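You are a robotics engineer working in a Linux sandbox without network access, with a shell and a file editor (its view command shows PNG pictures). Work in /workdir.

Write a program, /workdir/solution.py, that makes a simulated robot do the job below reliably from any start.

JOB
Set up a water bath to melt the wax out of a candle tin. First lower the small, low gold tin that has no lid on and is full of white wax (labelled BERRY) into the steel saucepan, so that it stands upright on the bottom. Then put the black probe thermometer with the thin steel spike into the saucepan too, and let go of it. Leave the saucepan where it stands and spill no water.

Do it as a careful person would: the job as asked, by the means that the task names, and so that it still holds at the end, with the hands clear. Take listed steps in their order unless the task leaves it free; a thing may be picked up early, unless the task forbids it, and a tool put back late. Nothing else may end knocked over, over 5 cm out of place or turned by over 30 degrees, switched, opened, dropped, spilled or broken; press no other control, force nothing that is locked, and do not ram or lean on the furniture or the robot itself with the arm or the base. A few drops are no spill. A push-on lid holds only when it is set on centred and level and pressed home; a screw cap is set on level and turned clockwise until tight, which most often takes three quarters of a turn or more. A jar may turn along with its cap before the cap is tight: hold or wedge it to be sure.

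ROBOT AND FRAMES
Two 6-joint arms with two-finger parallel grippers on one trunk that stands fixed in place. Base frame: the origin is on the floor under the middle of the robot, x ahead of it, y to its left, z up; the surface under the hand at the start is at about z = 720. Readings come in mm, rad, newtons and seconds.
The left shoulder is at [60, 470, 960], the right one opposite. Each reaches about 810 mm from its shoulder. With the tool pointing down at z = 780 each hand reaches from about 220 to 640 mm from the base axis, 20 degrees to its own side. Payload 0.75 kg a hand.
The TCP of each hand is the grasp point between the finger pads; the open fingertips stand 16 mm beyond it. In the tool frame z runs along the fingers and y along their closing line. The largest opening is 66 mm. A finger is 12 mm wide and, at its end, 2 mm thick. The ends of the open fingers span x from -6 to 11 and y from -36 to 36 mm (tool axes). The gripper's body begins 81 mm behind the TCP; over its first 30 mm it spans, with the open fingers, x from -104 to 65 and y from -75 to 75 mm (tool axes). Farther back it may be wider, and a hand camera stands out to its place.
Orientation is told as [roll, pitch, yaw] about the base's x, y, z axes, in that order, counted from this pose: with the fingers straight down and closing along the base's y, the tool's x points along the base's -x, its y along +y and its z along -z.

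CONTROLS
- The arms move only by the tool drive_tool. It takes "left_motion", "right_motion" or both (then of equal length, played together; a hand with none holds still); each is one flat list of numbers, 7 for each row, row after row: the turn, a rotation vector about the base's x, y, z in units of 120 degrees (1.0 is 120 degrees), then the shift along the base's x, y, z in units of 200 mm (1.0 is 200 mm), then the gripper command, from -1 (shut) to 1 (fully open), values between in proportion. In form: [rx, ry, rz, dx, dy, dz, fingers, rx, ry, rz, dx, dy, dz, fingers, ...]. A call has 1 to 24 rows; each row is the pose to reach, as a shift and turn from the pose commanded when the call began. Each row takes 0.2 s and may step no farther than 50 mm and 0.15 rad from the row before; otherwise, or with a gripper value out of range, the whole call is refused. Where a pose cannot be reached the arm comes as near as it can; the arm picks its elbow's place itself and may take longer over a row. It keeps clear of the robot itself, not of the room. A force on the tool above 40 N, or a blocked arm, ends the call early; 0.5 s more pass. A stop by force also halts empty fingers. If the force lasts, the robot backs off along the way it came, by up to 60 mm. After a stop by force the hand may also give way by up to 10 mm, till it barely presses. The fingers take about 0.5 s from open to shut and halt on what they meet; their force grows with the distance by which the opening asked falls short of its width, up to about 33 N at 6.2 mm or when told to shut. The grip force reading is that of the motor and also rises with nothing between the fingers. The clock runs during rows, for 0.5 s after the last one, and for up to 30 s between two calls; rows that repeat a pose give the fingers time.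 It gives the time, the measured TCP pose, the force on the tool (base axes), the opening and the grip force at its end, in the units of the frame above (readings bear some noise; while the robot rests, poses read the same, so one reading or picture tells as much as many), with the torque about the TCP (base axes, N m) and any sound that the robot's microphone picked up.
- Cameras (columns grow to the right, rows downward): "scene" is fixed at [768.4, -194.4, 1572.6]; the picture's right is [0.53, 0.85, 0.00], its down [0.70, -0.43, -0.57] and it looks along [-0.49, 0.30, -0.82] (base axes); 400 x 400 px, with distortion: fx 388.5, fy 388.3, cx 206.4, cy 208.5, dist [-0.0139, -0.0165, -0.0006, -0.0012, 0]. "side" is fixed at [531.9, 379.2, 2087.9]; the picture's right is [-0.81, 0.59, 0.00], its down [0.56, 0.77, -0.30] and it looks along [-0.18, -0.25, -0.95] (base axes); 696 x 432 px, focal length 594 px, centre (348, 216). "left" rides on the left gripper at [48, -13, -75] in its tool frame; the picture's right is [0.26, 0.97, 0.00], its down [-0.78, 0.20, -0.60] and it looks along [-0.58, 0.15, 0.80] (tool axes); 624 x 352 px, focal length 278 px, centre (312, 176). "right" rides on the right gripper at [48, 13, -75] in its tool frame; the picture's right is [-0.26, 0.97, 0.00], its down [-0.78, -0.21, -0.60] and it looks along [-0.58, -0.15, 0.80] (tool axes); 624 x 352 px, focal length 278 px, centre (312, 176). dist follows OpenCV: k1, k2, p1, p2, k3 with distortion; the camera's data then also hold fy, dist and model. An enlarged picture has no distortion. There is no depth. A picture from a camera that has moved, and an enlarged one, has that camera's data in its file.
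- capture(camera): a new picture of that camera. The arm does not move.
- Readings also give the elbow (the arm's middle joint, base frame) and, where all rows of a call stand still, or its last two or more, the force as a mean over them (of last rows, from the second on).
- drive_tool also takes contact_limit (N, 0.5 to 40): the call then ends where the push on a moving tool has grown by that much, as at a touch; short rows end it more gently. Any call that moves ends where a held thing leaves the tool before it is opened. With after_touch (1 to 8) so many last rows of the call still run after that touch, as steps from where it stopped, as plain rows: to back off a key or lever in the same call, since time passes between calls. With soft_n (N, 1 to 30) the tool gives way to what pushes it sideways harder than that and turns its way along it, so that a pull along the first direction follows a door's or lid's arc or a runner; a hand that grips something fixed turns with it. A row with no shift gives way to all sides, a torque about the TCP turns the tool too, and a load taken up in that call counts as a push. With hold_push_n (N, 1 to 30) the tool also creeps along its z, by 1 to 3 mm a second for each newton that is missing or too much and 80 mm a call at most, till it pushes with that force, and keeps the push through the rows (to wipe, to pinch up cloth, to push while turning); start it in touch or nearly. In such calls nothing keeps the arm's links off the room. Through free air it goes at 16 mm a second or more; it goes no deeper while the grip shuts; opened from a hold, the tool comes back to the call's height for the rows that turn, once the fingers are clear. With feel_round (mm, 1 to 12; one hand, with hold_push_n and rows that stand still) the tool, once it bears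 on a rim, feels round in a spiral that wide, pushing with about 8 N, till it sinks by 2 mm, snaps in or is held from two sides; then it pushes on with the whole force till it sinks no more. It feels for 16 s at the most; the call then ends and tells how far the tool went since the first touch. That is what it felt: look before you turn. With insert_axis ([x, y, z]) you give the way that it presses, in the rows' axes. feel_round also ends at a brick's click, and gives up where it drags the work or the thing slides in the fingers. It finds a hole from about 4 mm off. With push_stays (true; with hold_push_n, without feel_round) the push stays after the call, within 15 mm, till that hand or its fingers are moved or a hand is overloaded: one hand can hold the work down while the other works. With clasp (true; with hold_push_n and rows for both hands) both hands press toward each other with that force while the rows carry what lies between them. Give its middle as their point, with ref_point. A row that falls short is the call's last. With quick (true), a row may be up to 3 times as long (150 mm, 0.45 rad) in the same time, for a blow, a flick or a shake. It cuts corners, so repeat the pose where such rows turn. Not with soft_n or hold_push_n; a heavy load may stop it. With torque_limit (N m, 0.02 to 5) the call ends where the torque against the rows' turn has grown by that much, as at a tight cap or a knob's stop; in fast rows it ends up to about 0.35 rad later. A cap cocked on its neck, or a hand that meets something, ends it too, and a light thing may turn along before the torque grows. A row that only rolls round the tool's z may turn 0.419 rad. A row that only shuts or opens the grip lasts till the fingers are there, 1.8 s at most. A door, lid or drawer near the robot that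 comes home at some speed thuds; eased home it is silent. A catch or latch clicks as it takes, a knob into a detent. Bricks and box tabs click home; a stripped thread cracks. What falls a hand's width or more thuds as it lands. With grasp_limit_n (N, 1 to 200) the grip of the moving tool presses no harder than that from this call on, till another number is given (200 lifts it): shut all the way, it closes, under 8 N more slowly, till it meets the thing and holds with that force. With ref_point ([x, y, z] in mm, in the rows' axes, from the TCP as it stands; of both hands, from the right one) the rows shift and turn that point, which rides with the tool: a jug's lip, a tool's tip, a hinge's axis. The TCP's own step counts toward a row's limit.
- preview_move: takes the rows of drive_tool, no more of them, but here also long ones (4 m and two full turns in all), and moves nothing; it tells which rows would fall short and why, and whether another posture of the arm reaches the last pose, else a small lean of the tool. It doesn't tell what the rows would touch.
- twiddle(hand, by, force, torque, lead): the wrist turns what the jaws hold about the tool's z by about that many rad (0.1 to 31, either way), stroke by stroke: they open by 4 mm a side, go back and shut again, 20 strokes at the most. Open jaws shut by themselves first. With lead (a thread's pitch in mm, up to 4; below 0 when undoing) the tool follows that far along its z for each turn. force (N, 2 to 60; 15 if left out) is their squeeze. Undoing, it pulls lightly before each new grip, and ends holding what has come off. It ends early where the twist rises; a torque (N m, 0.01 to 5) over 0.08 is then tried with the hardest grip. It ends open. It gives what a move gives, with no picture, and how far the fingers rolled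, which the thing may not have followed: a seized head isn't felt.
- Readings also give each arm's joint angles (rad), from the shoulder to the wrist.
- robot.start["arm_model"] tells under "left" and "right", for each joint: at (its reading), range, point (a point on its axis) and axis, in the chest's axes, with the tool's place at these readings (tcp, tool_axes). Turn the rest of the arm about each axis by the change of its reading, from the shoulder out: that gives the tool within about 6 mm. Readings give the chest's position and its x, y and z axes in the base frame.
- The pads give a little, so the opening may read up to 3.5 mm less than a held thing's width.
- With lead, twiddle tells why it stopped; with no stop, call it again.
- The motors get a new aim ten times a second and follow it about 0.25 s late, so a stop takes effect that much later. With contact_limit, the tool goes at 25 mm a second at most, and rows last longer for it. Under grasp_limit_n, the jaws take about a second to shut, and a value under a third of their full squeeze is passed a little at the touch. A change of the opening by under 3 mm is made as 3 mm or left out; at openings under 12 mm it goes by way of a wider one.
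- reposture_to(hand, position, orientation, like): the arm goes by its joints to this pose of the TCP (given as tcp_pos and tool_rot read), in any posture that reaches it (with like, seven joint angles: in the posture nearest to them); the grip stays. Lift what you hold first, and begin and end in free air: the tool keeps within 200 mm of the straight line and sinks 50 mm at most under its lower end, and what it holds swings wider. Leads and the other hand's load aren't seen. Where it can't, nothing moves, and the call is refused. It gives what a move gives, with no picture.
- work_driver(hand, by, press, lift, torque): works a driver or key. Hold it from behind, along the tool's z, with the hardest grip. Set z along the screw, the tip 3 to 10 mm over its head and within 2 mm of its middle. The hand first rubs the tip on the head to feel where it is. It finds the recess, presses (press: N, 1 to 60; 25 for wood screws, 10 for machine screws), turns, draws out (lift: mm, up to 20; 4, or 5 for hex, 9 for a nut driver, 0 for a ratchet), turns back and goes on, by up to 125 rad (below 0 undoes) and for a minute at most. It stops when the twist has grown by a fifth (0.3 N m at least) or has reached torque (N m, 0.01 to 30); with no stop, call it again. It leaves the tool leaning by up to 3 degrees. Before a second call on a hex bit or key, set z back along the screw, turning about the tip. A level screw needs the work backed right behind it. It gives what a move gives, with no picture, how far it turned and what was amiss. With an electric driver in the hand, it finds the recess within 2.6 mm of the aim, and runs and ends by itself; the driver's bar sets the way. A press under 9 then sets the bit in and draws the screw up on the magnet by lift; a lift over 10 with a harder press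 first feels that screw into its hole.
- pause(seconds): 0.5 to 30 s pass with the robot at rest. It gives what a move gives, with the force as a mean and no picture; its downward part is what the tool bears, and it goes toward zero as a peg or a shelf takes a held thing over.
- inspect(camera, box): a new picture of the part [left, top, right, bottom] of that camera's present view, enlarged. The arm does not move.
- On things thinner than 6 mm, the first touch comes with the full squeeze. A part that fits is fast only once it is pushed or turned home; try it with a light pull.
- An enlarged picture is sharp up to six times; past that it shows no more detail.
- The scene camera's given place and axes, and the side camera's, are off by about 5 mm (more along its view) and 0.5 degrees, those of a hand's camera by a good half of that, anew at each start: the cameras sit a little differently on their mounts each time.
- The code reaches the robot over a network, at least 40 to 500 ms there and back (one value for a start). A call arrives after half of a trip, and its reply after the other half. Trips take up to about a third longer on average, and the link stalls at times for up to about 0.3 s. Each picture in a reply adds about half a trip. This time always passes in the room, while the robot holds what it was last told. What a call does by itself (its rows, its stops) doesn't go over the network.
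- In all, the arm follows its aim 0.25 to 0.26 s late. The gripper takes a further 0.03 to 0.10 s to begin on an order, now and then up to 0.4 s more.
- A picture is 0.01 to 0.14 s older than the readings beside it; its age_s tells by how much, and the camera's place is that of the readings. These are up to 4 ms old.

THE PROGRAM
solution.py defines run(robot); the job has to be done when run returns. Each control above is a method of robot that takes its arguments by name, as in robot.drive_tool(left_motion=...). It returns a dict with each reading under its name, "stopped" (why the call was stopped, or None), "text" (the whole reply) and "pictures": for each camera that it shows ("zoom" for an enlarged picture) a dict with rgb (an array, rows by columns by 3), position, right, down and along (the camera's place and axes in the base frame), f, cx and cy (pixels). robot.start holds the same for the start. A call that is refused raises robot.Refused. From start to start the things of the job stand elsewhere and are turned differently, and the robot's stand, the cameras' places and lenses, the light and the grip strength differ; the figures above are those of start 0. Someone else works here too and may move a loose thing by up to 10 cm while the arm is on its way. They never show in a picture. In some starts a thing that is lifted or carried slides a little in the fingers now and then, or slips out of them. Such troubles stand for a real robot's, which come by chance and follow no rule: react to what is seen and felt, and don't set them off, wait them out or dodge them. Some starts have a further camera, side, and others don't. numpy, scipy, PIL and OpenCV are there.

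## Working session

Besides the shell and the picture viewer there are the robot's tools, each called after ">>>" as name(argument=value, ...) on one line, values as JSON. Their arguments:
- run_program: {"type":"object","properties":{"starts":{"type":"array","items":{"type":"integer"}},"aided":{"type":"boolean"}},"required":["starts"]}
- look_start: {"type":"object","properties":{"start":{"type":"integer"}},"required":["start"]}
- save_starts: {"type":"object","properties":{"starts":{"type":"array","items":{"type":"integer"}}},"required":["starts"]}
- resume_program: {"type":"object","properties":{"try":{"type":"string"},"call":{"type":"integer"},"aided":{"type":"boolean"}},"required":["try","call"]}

Start 0 reads:
t: 0.0
left_tcp_pos: [345.1, 237.0, 1063.3]
left_tool_rot: [0.007, 0.009, -0.002]
left_force: [-0.7, 0.4, 0.7]
left_torque: [0.01, 0.03, -0.03]
left_opening: 66.0
left_finger_force: 0.1
left_joint angles: [0.686, 0.037, 0.0, 1.517, 0.0, 1.6, 0.682]
left_elbow: [115.0, 425.0, 1258.0]
right_tcp_pos: [288.6, -30.6, 1067.6]
right_tool_rot: [-0.014, 0.007, 0.0]
right_force: [-0.8, -1.3, -0.4]
right_torque: [-0.02, 0.03, 0.01]
right_opening: 66.0
right_finger_force: 0.0
right_joint angles: [1.091, 0.565, 0.0, 0.716, 0.002, 1.876, 1.091]
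right_elbow: [157.1, -283.1, 1181.0]
chest position: [0.0, -0.2, 960.1]
chest axes: [[1.0, -0.0002, 0.0], [0.0002, 1.0, 0.0], [0.0, 0.0, 1.0]]
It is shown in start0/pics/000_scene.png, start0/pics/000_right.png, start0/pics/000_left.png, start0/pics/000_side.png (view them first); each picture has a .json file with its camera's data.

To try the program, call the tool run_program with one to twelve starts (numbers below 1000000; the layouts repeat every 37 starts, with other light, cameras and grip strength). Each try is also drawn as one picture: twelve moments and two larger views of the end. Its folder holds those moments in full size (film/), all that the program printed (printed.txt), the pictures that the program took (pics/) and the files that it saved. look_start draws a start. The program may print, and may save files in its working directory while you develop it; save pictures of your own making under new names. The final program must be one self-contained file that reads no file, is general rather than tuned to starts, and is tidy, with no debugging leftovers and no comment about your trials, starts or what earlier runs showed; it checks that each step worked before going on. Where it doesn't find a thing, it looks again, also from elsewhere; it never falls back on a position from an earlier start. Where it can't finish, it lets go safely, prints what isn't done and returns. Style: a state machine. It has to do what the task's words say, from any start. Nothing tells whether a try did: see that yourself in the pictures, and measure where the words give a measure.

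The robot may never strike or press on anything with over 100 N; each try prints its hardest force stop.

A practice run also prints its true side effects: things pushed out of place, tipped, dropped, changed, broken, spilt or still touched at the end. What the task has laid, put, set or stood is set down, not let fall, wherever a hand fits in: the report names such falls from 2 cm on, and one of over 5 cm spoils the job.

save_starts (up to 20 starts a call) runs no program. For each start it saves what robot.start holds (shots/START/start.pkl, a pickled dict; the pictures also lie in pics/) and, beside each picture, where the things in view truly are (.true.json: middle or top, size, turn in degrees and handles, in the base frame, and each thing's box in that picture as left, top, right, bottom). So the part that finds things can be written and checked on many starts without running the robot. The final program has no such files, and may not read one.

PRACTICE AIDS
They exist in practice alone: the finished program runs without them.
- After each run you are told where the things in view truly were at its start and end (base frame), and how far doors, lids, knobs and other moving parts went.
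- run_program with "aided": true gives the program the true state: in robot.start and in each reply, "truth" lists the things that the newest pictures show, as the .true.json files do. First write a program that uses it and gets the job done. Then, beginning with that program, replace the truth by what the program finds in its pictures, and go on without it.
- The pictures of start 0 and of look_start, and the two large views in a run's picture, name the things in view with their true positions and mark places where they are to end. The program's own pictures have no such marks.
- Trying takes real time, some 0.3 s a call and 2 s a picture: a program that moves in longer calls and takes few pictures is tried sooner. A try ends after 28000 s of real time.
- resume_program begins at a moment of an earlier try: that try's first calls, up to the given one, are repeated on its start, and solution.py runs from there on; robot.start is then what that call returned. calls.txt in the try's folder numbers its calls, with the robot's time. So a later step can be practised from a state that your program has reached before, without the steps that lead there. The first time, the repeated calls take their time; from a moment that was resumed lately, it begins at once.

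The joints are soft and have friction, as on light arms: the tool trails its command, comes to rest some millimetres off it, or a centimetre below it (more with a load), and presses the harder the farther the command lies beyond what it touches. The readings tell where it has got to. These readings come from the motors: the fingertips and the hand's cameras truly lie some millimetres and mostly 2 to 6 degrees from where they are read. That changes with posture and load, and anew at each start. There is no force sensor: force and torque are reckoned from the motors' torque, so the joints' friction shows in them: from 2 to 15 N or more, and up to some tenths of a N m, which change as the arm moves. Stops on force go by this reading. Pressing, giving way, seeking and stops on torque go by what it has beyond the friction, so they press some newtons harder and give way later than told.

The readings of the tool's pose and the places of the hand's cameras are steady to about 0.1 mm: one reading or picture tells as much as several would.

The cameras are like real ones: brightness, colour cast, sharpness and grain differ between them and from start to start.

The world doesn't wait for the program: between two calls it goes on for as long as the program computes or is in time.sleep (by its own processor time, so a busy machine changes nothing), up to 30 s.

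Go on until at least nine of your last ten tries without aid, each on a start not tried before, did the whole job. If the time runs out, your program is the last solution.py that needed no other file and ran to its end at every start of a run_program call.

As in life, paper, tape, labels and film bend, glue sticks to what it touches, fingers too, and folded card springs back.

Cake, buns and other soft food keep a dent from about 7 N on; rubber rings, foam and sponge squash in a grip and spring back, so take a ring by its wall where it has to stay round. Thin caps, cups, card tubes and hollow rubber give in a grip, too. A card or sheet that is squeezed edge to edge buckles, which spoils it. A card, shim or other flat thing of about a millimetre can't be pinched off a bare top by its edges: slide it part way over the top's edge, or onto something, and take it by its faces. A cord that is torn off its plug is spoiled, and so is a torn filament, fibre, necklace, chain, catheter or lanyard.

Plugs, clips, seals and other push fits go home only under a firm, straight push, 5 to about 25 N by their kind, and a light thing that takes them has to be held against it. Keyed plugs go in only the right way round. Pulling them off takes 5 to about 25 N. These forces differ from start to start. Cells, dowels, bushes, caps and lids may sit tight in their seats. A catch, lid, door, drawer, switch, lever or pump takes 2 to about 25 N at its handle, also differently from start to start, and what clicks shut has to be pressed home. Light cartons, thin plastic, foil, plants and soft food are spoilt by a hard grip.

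```bash
cd /workdir; ls -laR . | head -50; cat start0/pics/*.json; nproc; python3 -V; python3 -c "import numpy, scipy, cv2, PIL; print(numpy.__version__, scipy.__version__, cv2.__version__, PIL.__version__)"; pip list 2>/dev/null
```

```text
.:
total 16
drwxr-xr-x  4 agent agent 4096 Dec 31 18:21 .
drwxr-xr-x 22 root  root  4096 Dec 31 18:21 ..
drwxr-xr-x  2 agent agent 4096 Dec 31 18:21 pics
drwxr-xr-x  3 agent agent 4096 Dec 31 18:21 start0

./pics:
total 8
drwxr-xr-x 2 agent agent 4096 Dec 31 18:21 .
drwxr-xr-x 4 agent agent 4096 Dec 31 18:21 ..

./start0:
total 12
drwxr-xr-x 3 agent agent 4096 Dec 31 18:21 .
drwxr-xr-x 4 agent agent 4096 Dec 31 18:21 ..
drwxr-xr-x 2 agent agent 4096 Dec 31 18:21 pics

./start0/pics:
total 1340
drwxr-xr-x 2 agent agent   4096 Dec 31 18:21 .
drwxr-xr-x 3 agent agent   4096 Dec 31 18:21 ..
-rw-r--r-- 1 agent agent    196 Jan  1  1970 000_left.json
-rw-r--r-- 1 agent agent 312188 Jan  1  1970 000_left.png
-rw-r--r-- 1 agent agent    196 Jan  1  1970 000_right.json
-rw-r--r-- 1 agent agent 317639 Jan  1  1970 000_right.png
-rw-r--r-- 1 agent agent    276 Jan  1  1970 000_scene.json
-rw-r--r-- 1 agent agent 238986 Jan  1  1970 000_scene.png
-rw-r--r-- 1 agent agent    195 Jan  1  1970 000_side.json
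-rw-r--r-- 1 agent agent 468315 Jan  1  1970 000_side.png
{"position": [297.4, 224.2, 1138.6], "right": [-0.2534, 0.9673, 0.0087], "down": [0.7818, 0.1995, 0.5908], "along": [0.5697, 0.1565, -0.8068], "f": 277.8, "cx": 312.0, "cy": 176.0, "age_s": 0.111}{"position": [241.2, -16.5, 1142.0], "right": [0.2563, 0.9665, -0.016], "down": [0.7803, -0.1972, 0.5935], "along": [0.5704, -0.1646, -0.8046], "f": 277.8, "cx": 312.0, "cy": 176.0, "age_s": 0.11}{"position": [768.4, -194.4, 1572.6], "right": [0.5267, 0.8501, 0.0], "down": [0.697, -0.4318, -0.5725], "along": [-0.4867, 0.3015, -0.8199], "f": 388.5, "cx": 206.4, "cy": 208.5, "fy": 388.3, "dist": [-0.0139, -0.0165, -0.0006, -0.0012, 0], "model": "radial", "age_s": 0.119}{"position": [531.9, 379.2, 2087.9], "right": [-0.8082, 0.5889, 0.0], "down": [0.5608, 0.7697, -0.305], "along": [-0.1796, -0.2465, -0.9523], "f": 593.5, "cx": 348.0, "cy": 216.0, "age_s": 0.083}2
Python 3.13.15
2.3.5 1.16.1 4.12.0 12.3.0
```

View /workdir/start0/pics/000_scene.png

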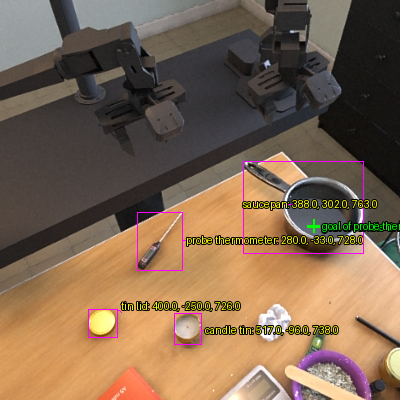

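View /workdir/start0/pics/000_right.png

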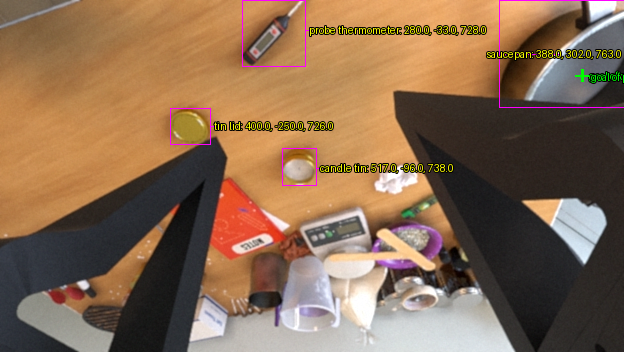

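View /workdir/start0/pics/000_left.png

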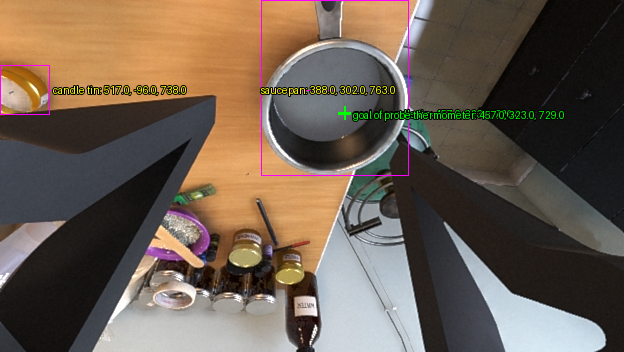

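View /workdir/start0/pics/000_side.png

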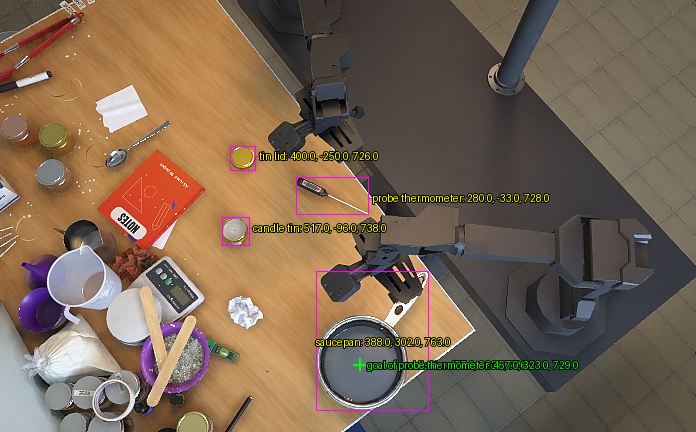

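>>> save_starts(starts=[0,1,2,3,4,5,6,7,8,9,10,11,12,13,14,15,16,17,18,19])

```text
shots/0: start.pkl, pics/000_scene.true.json, pics/000_right.true.json, pics/000_left.true.json, pics/000_side.true.json
shots/1: start.pkl, pics/000_scene.true.json, pics/000_right.true.json, pics/000_left.true.json, pics/000_side.true.json
shots/2: start.pkl, pics/000_scene.true.json, pics/000_right.true.json, pics/000_left.true.json, pics/000_side.true.json
shots/3: start.pkl, pics/000_scene.true.json, pics/000_right.true.json, pics/000_left.true.json, pics/000_side.true.json
shots/4: start.pkl, pics/000_scene.true.json, pics/000_right.true.json, pics/000_left.true.json, pics/000_side.true.json
shots/5: start.pkl, pics/000_scene.true.json, pics/000_right.true.json, pics/000_left.true.json, pics/000_side.true.json
shots/6: start.pkl, pics/000_scene.true.json, pics/000_right.true.json, pics/000_left.true.json, pics/000_side.true.json
shots/7: start.pkl, pics/000_scene.true.json, pics/000_right.true.json, pics/000_left.true.json, pics/000_side.true.json
shots/8: start.pkl, pics/000_scene.true.json, pics/000_right.true.json, pics/000_left.true.json, pics/000_side.true.json
shots/9: start.pkl, pics/000_scene.true.json, pics/000_right.true.json, pics/000_left.true.json, pics/000_side.true.json
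shots/10: start.pkl, pics/000_scene.true.json, pics/000_right.true.json, pics/000_left.true.json, pics/000_side.true.json
shots/11: start.pkl, pics/000_scene.true.json, pics/000_right.true.json, pics/000_left.true.json, pics/000_side.true.json
shots/12: start.pkl, pics/000_scene.true.json, pics/000_right.true.json, pics/000_left.true.json, pics/000_side.true.json
shots/13: start.pkl, pics/000_scene.true.json, pics/000_right.true.json, pics/000_left.true.json, pics/000_side.true.json
shots/14: start.pkl, pics/000_scene.true.json, pics/000_right.true.json, pics/000_left.true.json, pics/000_side.true.json
shots/15: start.pkl, pics/000_scene.true.json, pics/000_right.true.json, pics/000_left.true.json, pics/000_side.true.json
shots/16: start.pkl, pics/000_scene.true.json, pics/000_right.true.json, pics/000_left.true.json, pics/000_side.true.json
shots/17: start.pkl, pics/000_scene.true.json, pics/000_right.true.json, pics/000_left.true.json, pics/000_side.true.json
shots/18: start.pkl, pics/000_scene.true.json, pics/000_right.true.json, pics/000_left.true.json, pics/000_side.true.json
shots/19: start.pkl, pics/000_scene.true.json, pics/000_right.true.json, pics/000_left.true.json, pics/000_side.true.json
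```

```bash
cd /workdir; ls -R shots/0 shots/1; cat shots/0/pics/000_scene.true.json; echo; cat shots/0/pics/000_side.true.json; echo; python3 -c "
import pickle,pprint
import numpy as np
d=pickle.load(open('shots/0/start.pkl','rb'))
for k,v in d.items():
    if k=='pictures':
        for c,p in v.items():
            print(c,{a:(b.shape if a=='rgb' else b) for a,b in p.items()})
    else: print(k,':',v)
"; pip list 2>/dev/null; free -g; which gcc g++ cc
```

```text
shots/0:
pics
start.pkl

shots/0/pics:
000_left.json
000_left.png
000_left.true.json
000_right.json
000_right.png
000_right.true.json
000_scene.json
000_scene.png
000_scene.true.json
000_side.json
000_side.png
000_side.true.json

shots/1:
pics
start.pkl

shots/1/pics:
000_left.json
000_left.png
000_left.true.json
000_right.json
000_right.png
000_right.true.json
000_scene.json
000_scene.png
000_scene.true.json
000_side.json
000_side.png
000_side.true.json
{"time_s": 0.0, "things": [{"name": "candle tin", "centre": [517.0, -96.0, 738.0], "size": [58.0, 58.0, 35.0], "yaw": 122.0, "tilt": 0, "foot_top_z": [720.0, 755.0], "box": [174, 313, 201, 344]}, {"name": "saucepan", "top": [457.0, 323.0, 726.0], "size": [119.0, 119.0], "yaw": -163.0}, {"name": "probe thermometer", "centre": [280.0, -33.0, 728.0], "size": [193.0, 21.0, 17.0], "yaw": 118.0, "tilt": 0, "foot_top_z": [720.0, 737.0], "box": [137, 212, 182, 270]}, {"name": "saucepan", "centre": [388.0, 302.0, 763.0], "size": [336.0, 189.0, 87.0], "yaw": -163.0, "tilt": 0, "foot_top_z": [720.0, 807.0], "handles": [[295.0, 273.0, 793.0]], "box": [243, 161, 363, 253]}, {"name": "tin lid", "centre": [400.0, -250.0, 726.0], "size": [60.0, 60.0, 12.0], "yaw": -90.0, "tilt": 0, "foot_top_z": [720.0, 732.0], "box": [88, 309, 117, 337]}]}
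{"time_s": 0.0, "things": [{"name": "candle tin", "centre": [517.0, -96.0, 738.0], "size": [58.0, 58.0, 35.0], "yaw": 122.0, "tilt": 0, "foot_top_z": [720.0, 755.0], "box": [222, 217, 249, 245]}, {"name": "saucepan", "top": [457.0, 323.0, 726.0], "size": [119.0, 119.0], "yaw": -163.0}, {"name": "probe thermometer", "centre": [280.0, -33.0, 728.0], "size": [193.0, 21.0, 17.0], "yaw": 118.0, "tilt": 0, "foot_top_z": [720.0, 737.0], "box": [296, 177, 368, 214]}, {"name": "saucepan", "centre": [388.0, 302.0, 763.0], "size": [336.0, 189.0, 87.0], "yaw": -163.0, "tilt": 0, "foot_top_z": [720.0, 807.0], "handles": [[295.0, 273.0, 793.0]], "box": [316, 271, 428, 410]}, {"name": "tin lid", "centre": [400.0, -250.0, 726.0], "size": [60.0, 60.0, 12.0], "yaw": -90.0, "tilt": 0, "foot_top_z": [720.0, 732.0], "box": [230, 146, 255, 170]}]}
stopped : None
text : t: 0.0
left_tcp_pos: [345.1, 237.0, 1063.3]
left_tool_rot: [0.007, 0.009, -0.002]
left_force: [-0.7, 0.4, 0.7]
left_torque: [0.01, 0.03, -0.03]
left_opening: 66.0
left_finger_force: 0.1
left_joint angles: [0.686, 0.037, 0.0, 1.517, 0.0, 1.6, 0.682]
left_elbow: [115.0, 425.0, 1258.0]
right_tcp_pos: [288.6, -30.6, 1067.6]
right_tool_rot: [-0.014, 0.007, 0.0]
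right_force: [-0.8, -1.3, -0.4]
right_torque: [-0.02, 0.03, 0.01]
right_opening: 66.0
right_finger_force: 0.0
right_joint angles: [1.091, 0.565, 0.0, 0.716, 0.002, 1.876, 1.091]
right_elbow: [157.1, -283.1, 1181.0]
chest position: [0.0, -0.2, 960.1]
chest axes: [[1.0, -0.0002, 0.0], [0.0002, 1.0, 0.0], [0.0, 0.0, 1.0]]
t : 0.0
left_tcp_pos : [345.1, 237.0, 1063.3]
left_tool_rot : [0.007, 0.009, -0.002]
left_force : [-0.7, 0.4, 0.7]
left_torque : [0.01, 0.03, -0.03]
left_opening : 66.0
left_finger_force : 0.1
left_joint angles : [0.686, 0.037, 0.0, 1.517, 0.0, 1.6, 0.682]
left_elbow : [115.0, 425.0, 1258.0]
right_tcp_pos : [288.6, -30.6, 1067.6]
right_tool_rot : [-0.014, 0.007, 0.0]
right_force : [-0.8, -1.3, -0.4]
right_torque : [-0.02, 0.03, 0.01]
right_opening : 66.0
right_finger_force : 0.0
right_joint angles : [1.091, 0.565, 0.0, 0.716, 0.002, 1.876, 1.091]
right_elbow : [157.1, -283.1, 1181.0]
chest position : [0.0, -0.2, 960.1]
chest axes : [[1.0, -0.0002, 0.0], [0.0002, 1.0, 0.0], [0.0, 0.0, 1.0]]
scene {'position': array([ 768.4, -194.4, 1572.6]), 'right': array([0.5267, 0.8501, 0.    ]), 'down': array([ 0.697 , -0.4318, -0.5725]), 'along': array([-0.4867,  0.3015, -0.8199]), 'f': 388.5, 'cx': 206.4, 'cy': 208.5, 'fy': 388.3, 'dist': array([-0.0139, -0.0165, -0.0006, -0.0012,  0.    ]), 'model': 'radial', 'age_s': 0.119, 'rgb': (400, 400, 3)}
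right {'position': array([ 241.2,  -16.5, 1142. ]), 'right': array([ 0.2563,  0.9665, -0.016 ]), 'down': array([ 0.7803, -0.1972,  0.5935]), 'along': array([ 0.5704, -0.1646, -0.8046]), 'f': 277.8, 'cx': 312.0, 'cy': 176.0, 'age_s': 0.11, 'rgb': (352, 624, 3)}
left {'position': array([ 297.4,  224.2, 1138.6]), 'right': array([-0.2534,  0.9673,  0.0087]), 'down': array([0.7818, 0.1995, 0.5908]), 'along': array([ 0.5697,  0.1565, -0.8068]), 'f': 277.8, 'cx': 312.0, 'cy': 176.0, 'age_s': 0.111, 'rgb': (352, 624, 3)}
side {'position': array([ 531.9,  379.2, 2087.9]), 'right': array([-0.8082,  0.5889,  0.    ]), 'down': array([ 0.5608,  0.7697, -0.305 ]), 'along': array([-0.1796, -0.2465, -0.9523]), 'f': 593.5, 'cx': 348.0, 'cy': 216.0, 'age_s': 0.083, 'rgb': (432, 696, 3)}
arm_model : {'left': {'at': [0.68504, 0.03613, 0.0, 1.51617, -0.00017, 1.60099, 0.6819], 'range': [[-3.05433, 3.05433], [-1.81514, 1.22173], [0.0, 0.0], [0.03491, 3.10669], [-3.05433, 3.05433], [-1.8326, 2.19911], [-3.05433, 3.05433]], 'point': [[60.0, 470.0, -48.0], [60.0, 470.0, 0.0], [60.0, 470.0, 0.0], [114.5, 425.5, 297.7], [269.3, 299.0, 301.3], [346.7, 235.7, 303.2], [345.8, 236.5, 198.4]], 'axis': [[0.0, 0.0, -1.0], [0.6328, 0.7743, 0.0], [0.0, 0.0, 0.0], [0.6328, 0.7743, 0.0], [-0.7742, 0.6327, -0.0184], [0.6328, 0.7743, 0.0002], [0.009, -0.0076, 0.9999]], 'slides': [False, False, False, False, False, False, False], 'tcp': [345.0, 237.2, 103.5], 'tool_axes': [[-1.0, 0.0023, 0.0082], [0.0024, 1.0, 0.0076], [-0.0082, 0.0076, -0.9999]]}, 'right': {'at': [1.09083, 0.56531, 0.0, 0.71489, 0.00087, 1.87693, 1.09048], 'range': [[-3.05433, 3.05433], [-1.81514, 1.22173], [0.0, 0.0], [0.03491, 3.10669], [-3.05433, 3.05433], [-1.8326, 2.19911], [-3.05433, 3.05433]], 'point': [[60.0, -470.0, -48.1], [60.0, -470.0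, 0.0], [60.0, -470.0, 0.0], [157.4, -282.8, 221.4], [245.9, -112.9, 278.7], [290.2, -27.9, 307.4], [289.3, -29.3, 202.6]], 'axis': [[0.0, 0.0, 1.0], [-0.887, 0.4618, 0.0], [0.0, 0.0, 0.0], [-0.887, 0.4618, 0.0], [0.4424, 0.8498, 0.2865], [-0.8871, 0.4615, 0.0009], [-0.0079, -0.0134, -0.9999]], 'slides': [False, False, False, False, False, False, False], 'tcp': [288.6, -30.6, 107.6], 'tool_axes': [[-1.0, 0.0003, 0.0071], [0.0002, 0.9999, -0.0134], [-0.0071, -0.0134, -0.9999]]}}
               total        used        free      shared  buff/cache   available
Mem:               3           0           3           0           0           3
Swap:              0           0           0which: no gcc in (/usr/local/sbin:/usr/local/bin:/usr/sbin:/usr/bin:/sbin:/bin)
which: no g++ in (/usr/local/sbin:/usr/local/bin:/usr/sbin:/usr/bin:/sbin:/bin)
which: no cc in (/usr/local/sbin:/usr/local/bin:/usr/sbin:/usr/bin:/sbin:/bin)
```

>>> save_starts(starts=[20,21,22,23,24,25,26])

```text
shots/20: start.pkl, pics/000_scene.true.json, pics/000_right.true.json, pics/000_left.true.json, pics/000_side.true.json
shots/21: start.pkl, pics/000_scene.true.json, pics/000_right.true.json, pics/000_left.true.json, pics/000_side.true.json
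shots/22: start.pkl, pics/000_scene.true.json, pics/000_right.true.json, pics/000_left.true.json, pics/000_side.true.json
shots/23: start.pkl, pics/000_scene.true.json, pics/000_right.true.json, pics/000_left.true.json, pics/000_side.true.json
shots/24: start.pkl, pics/000_scene.true.json, pics/000_right.true.json, pics/000_left.true.json, pics/000_side.true.json
shots/25: start.pkl, pics/000_scene.true.json, pics/000_right.true.json, pics/000_left.true.json, pics/000_side.true.json
shots/26: start.pkl, pics/000_scene.true.json, pics/000_right.true.json, pics/000_left.true.json, pics/000_side.true.json
```

```bash
cd /workdir; cat > tools_list.py <<'E'
import pickle,json,glob,sys
import numpy as np
for s in sorted(int(x.split('/')[1]) for x in glob.glob('shots/*')):
    d=pickle.load(open(f'shots/{s}/start.pkl','rb'))
    th={}
    for c in d['pictures']:
        for t in json.load(open(f'shots/{s}/pics/000_{c}.true.json'))['things']:
            th[t['name']+('_top' if 'top' in t else '')]=t
    print(s,list(d['pictures']),d['left_tcp_pos'],d['right_tcp_pos'],'scene',d['pictures']['scene']['position'],d['pictures']['scene']['rgb'].shape,d['pictures']['scene']['f'])
    for k,t in sorted(th.items()):
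        print('    ',k,t.get('centre',t.get('top')),t['size'],t['yaw'],t.get('foot_top_z'),t.get('handles',''))
E
python3 tools_list.py
```

```text
0 ['scene', 'right', 'left', 'side'] [345.1, 237.0, 1063.3] [288.6, -30.6, 1067.6] scene [ 768.4 -194.4 1572.6] (400, 400, 3) 388.5
     candle tin [517.0, -96.0, 738.0] [58.0, 58.0, 35.0] 122.0 [720.0, 755.0] 
     probe thermometer [280.0, -33.0, 728.0] [193.0, 21.0, 17.0] 118.0 [720.0, 737.0] 
     saucepan [388.0, 302.0, 763.0] [336.0, 189.0, 87.0] -163.0 [720.0, 807.0] [[295.0, 273.0, 793.0]]
     saucepan_top [457.0, 323.0, 726.0] [119.0, 119.0] -163.0 None 
     tin lid [400.0, -250.0, 726.0] [60.0, 60.0, 12.0] -90.0 [720.0, 732.0] 
1 ['scene', 'right', 'left', 'side'] [361.8, 208.8, 1019.4] [358.8, -673.9, 979.7] scene [ 870.   498.3 1520.4] (400, 400, 3) 393.3
     candle tin [544.0, -89.0, 738.0] [58.0, 58.0, 35.0] 4.0 [720.0, 755.0] Traceback (most recent call last):
  File "/workdir/tools_list.py", line 11, in <module>
    print('    ',k,t.get('centre',t.get('top')),t['size'],t['yaw'],t.get('foot_top_z'),t.get('handles',''))
                                                ~^^^^^^^^
KeyError: 'size'
```

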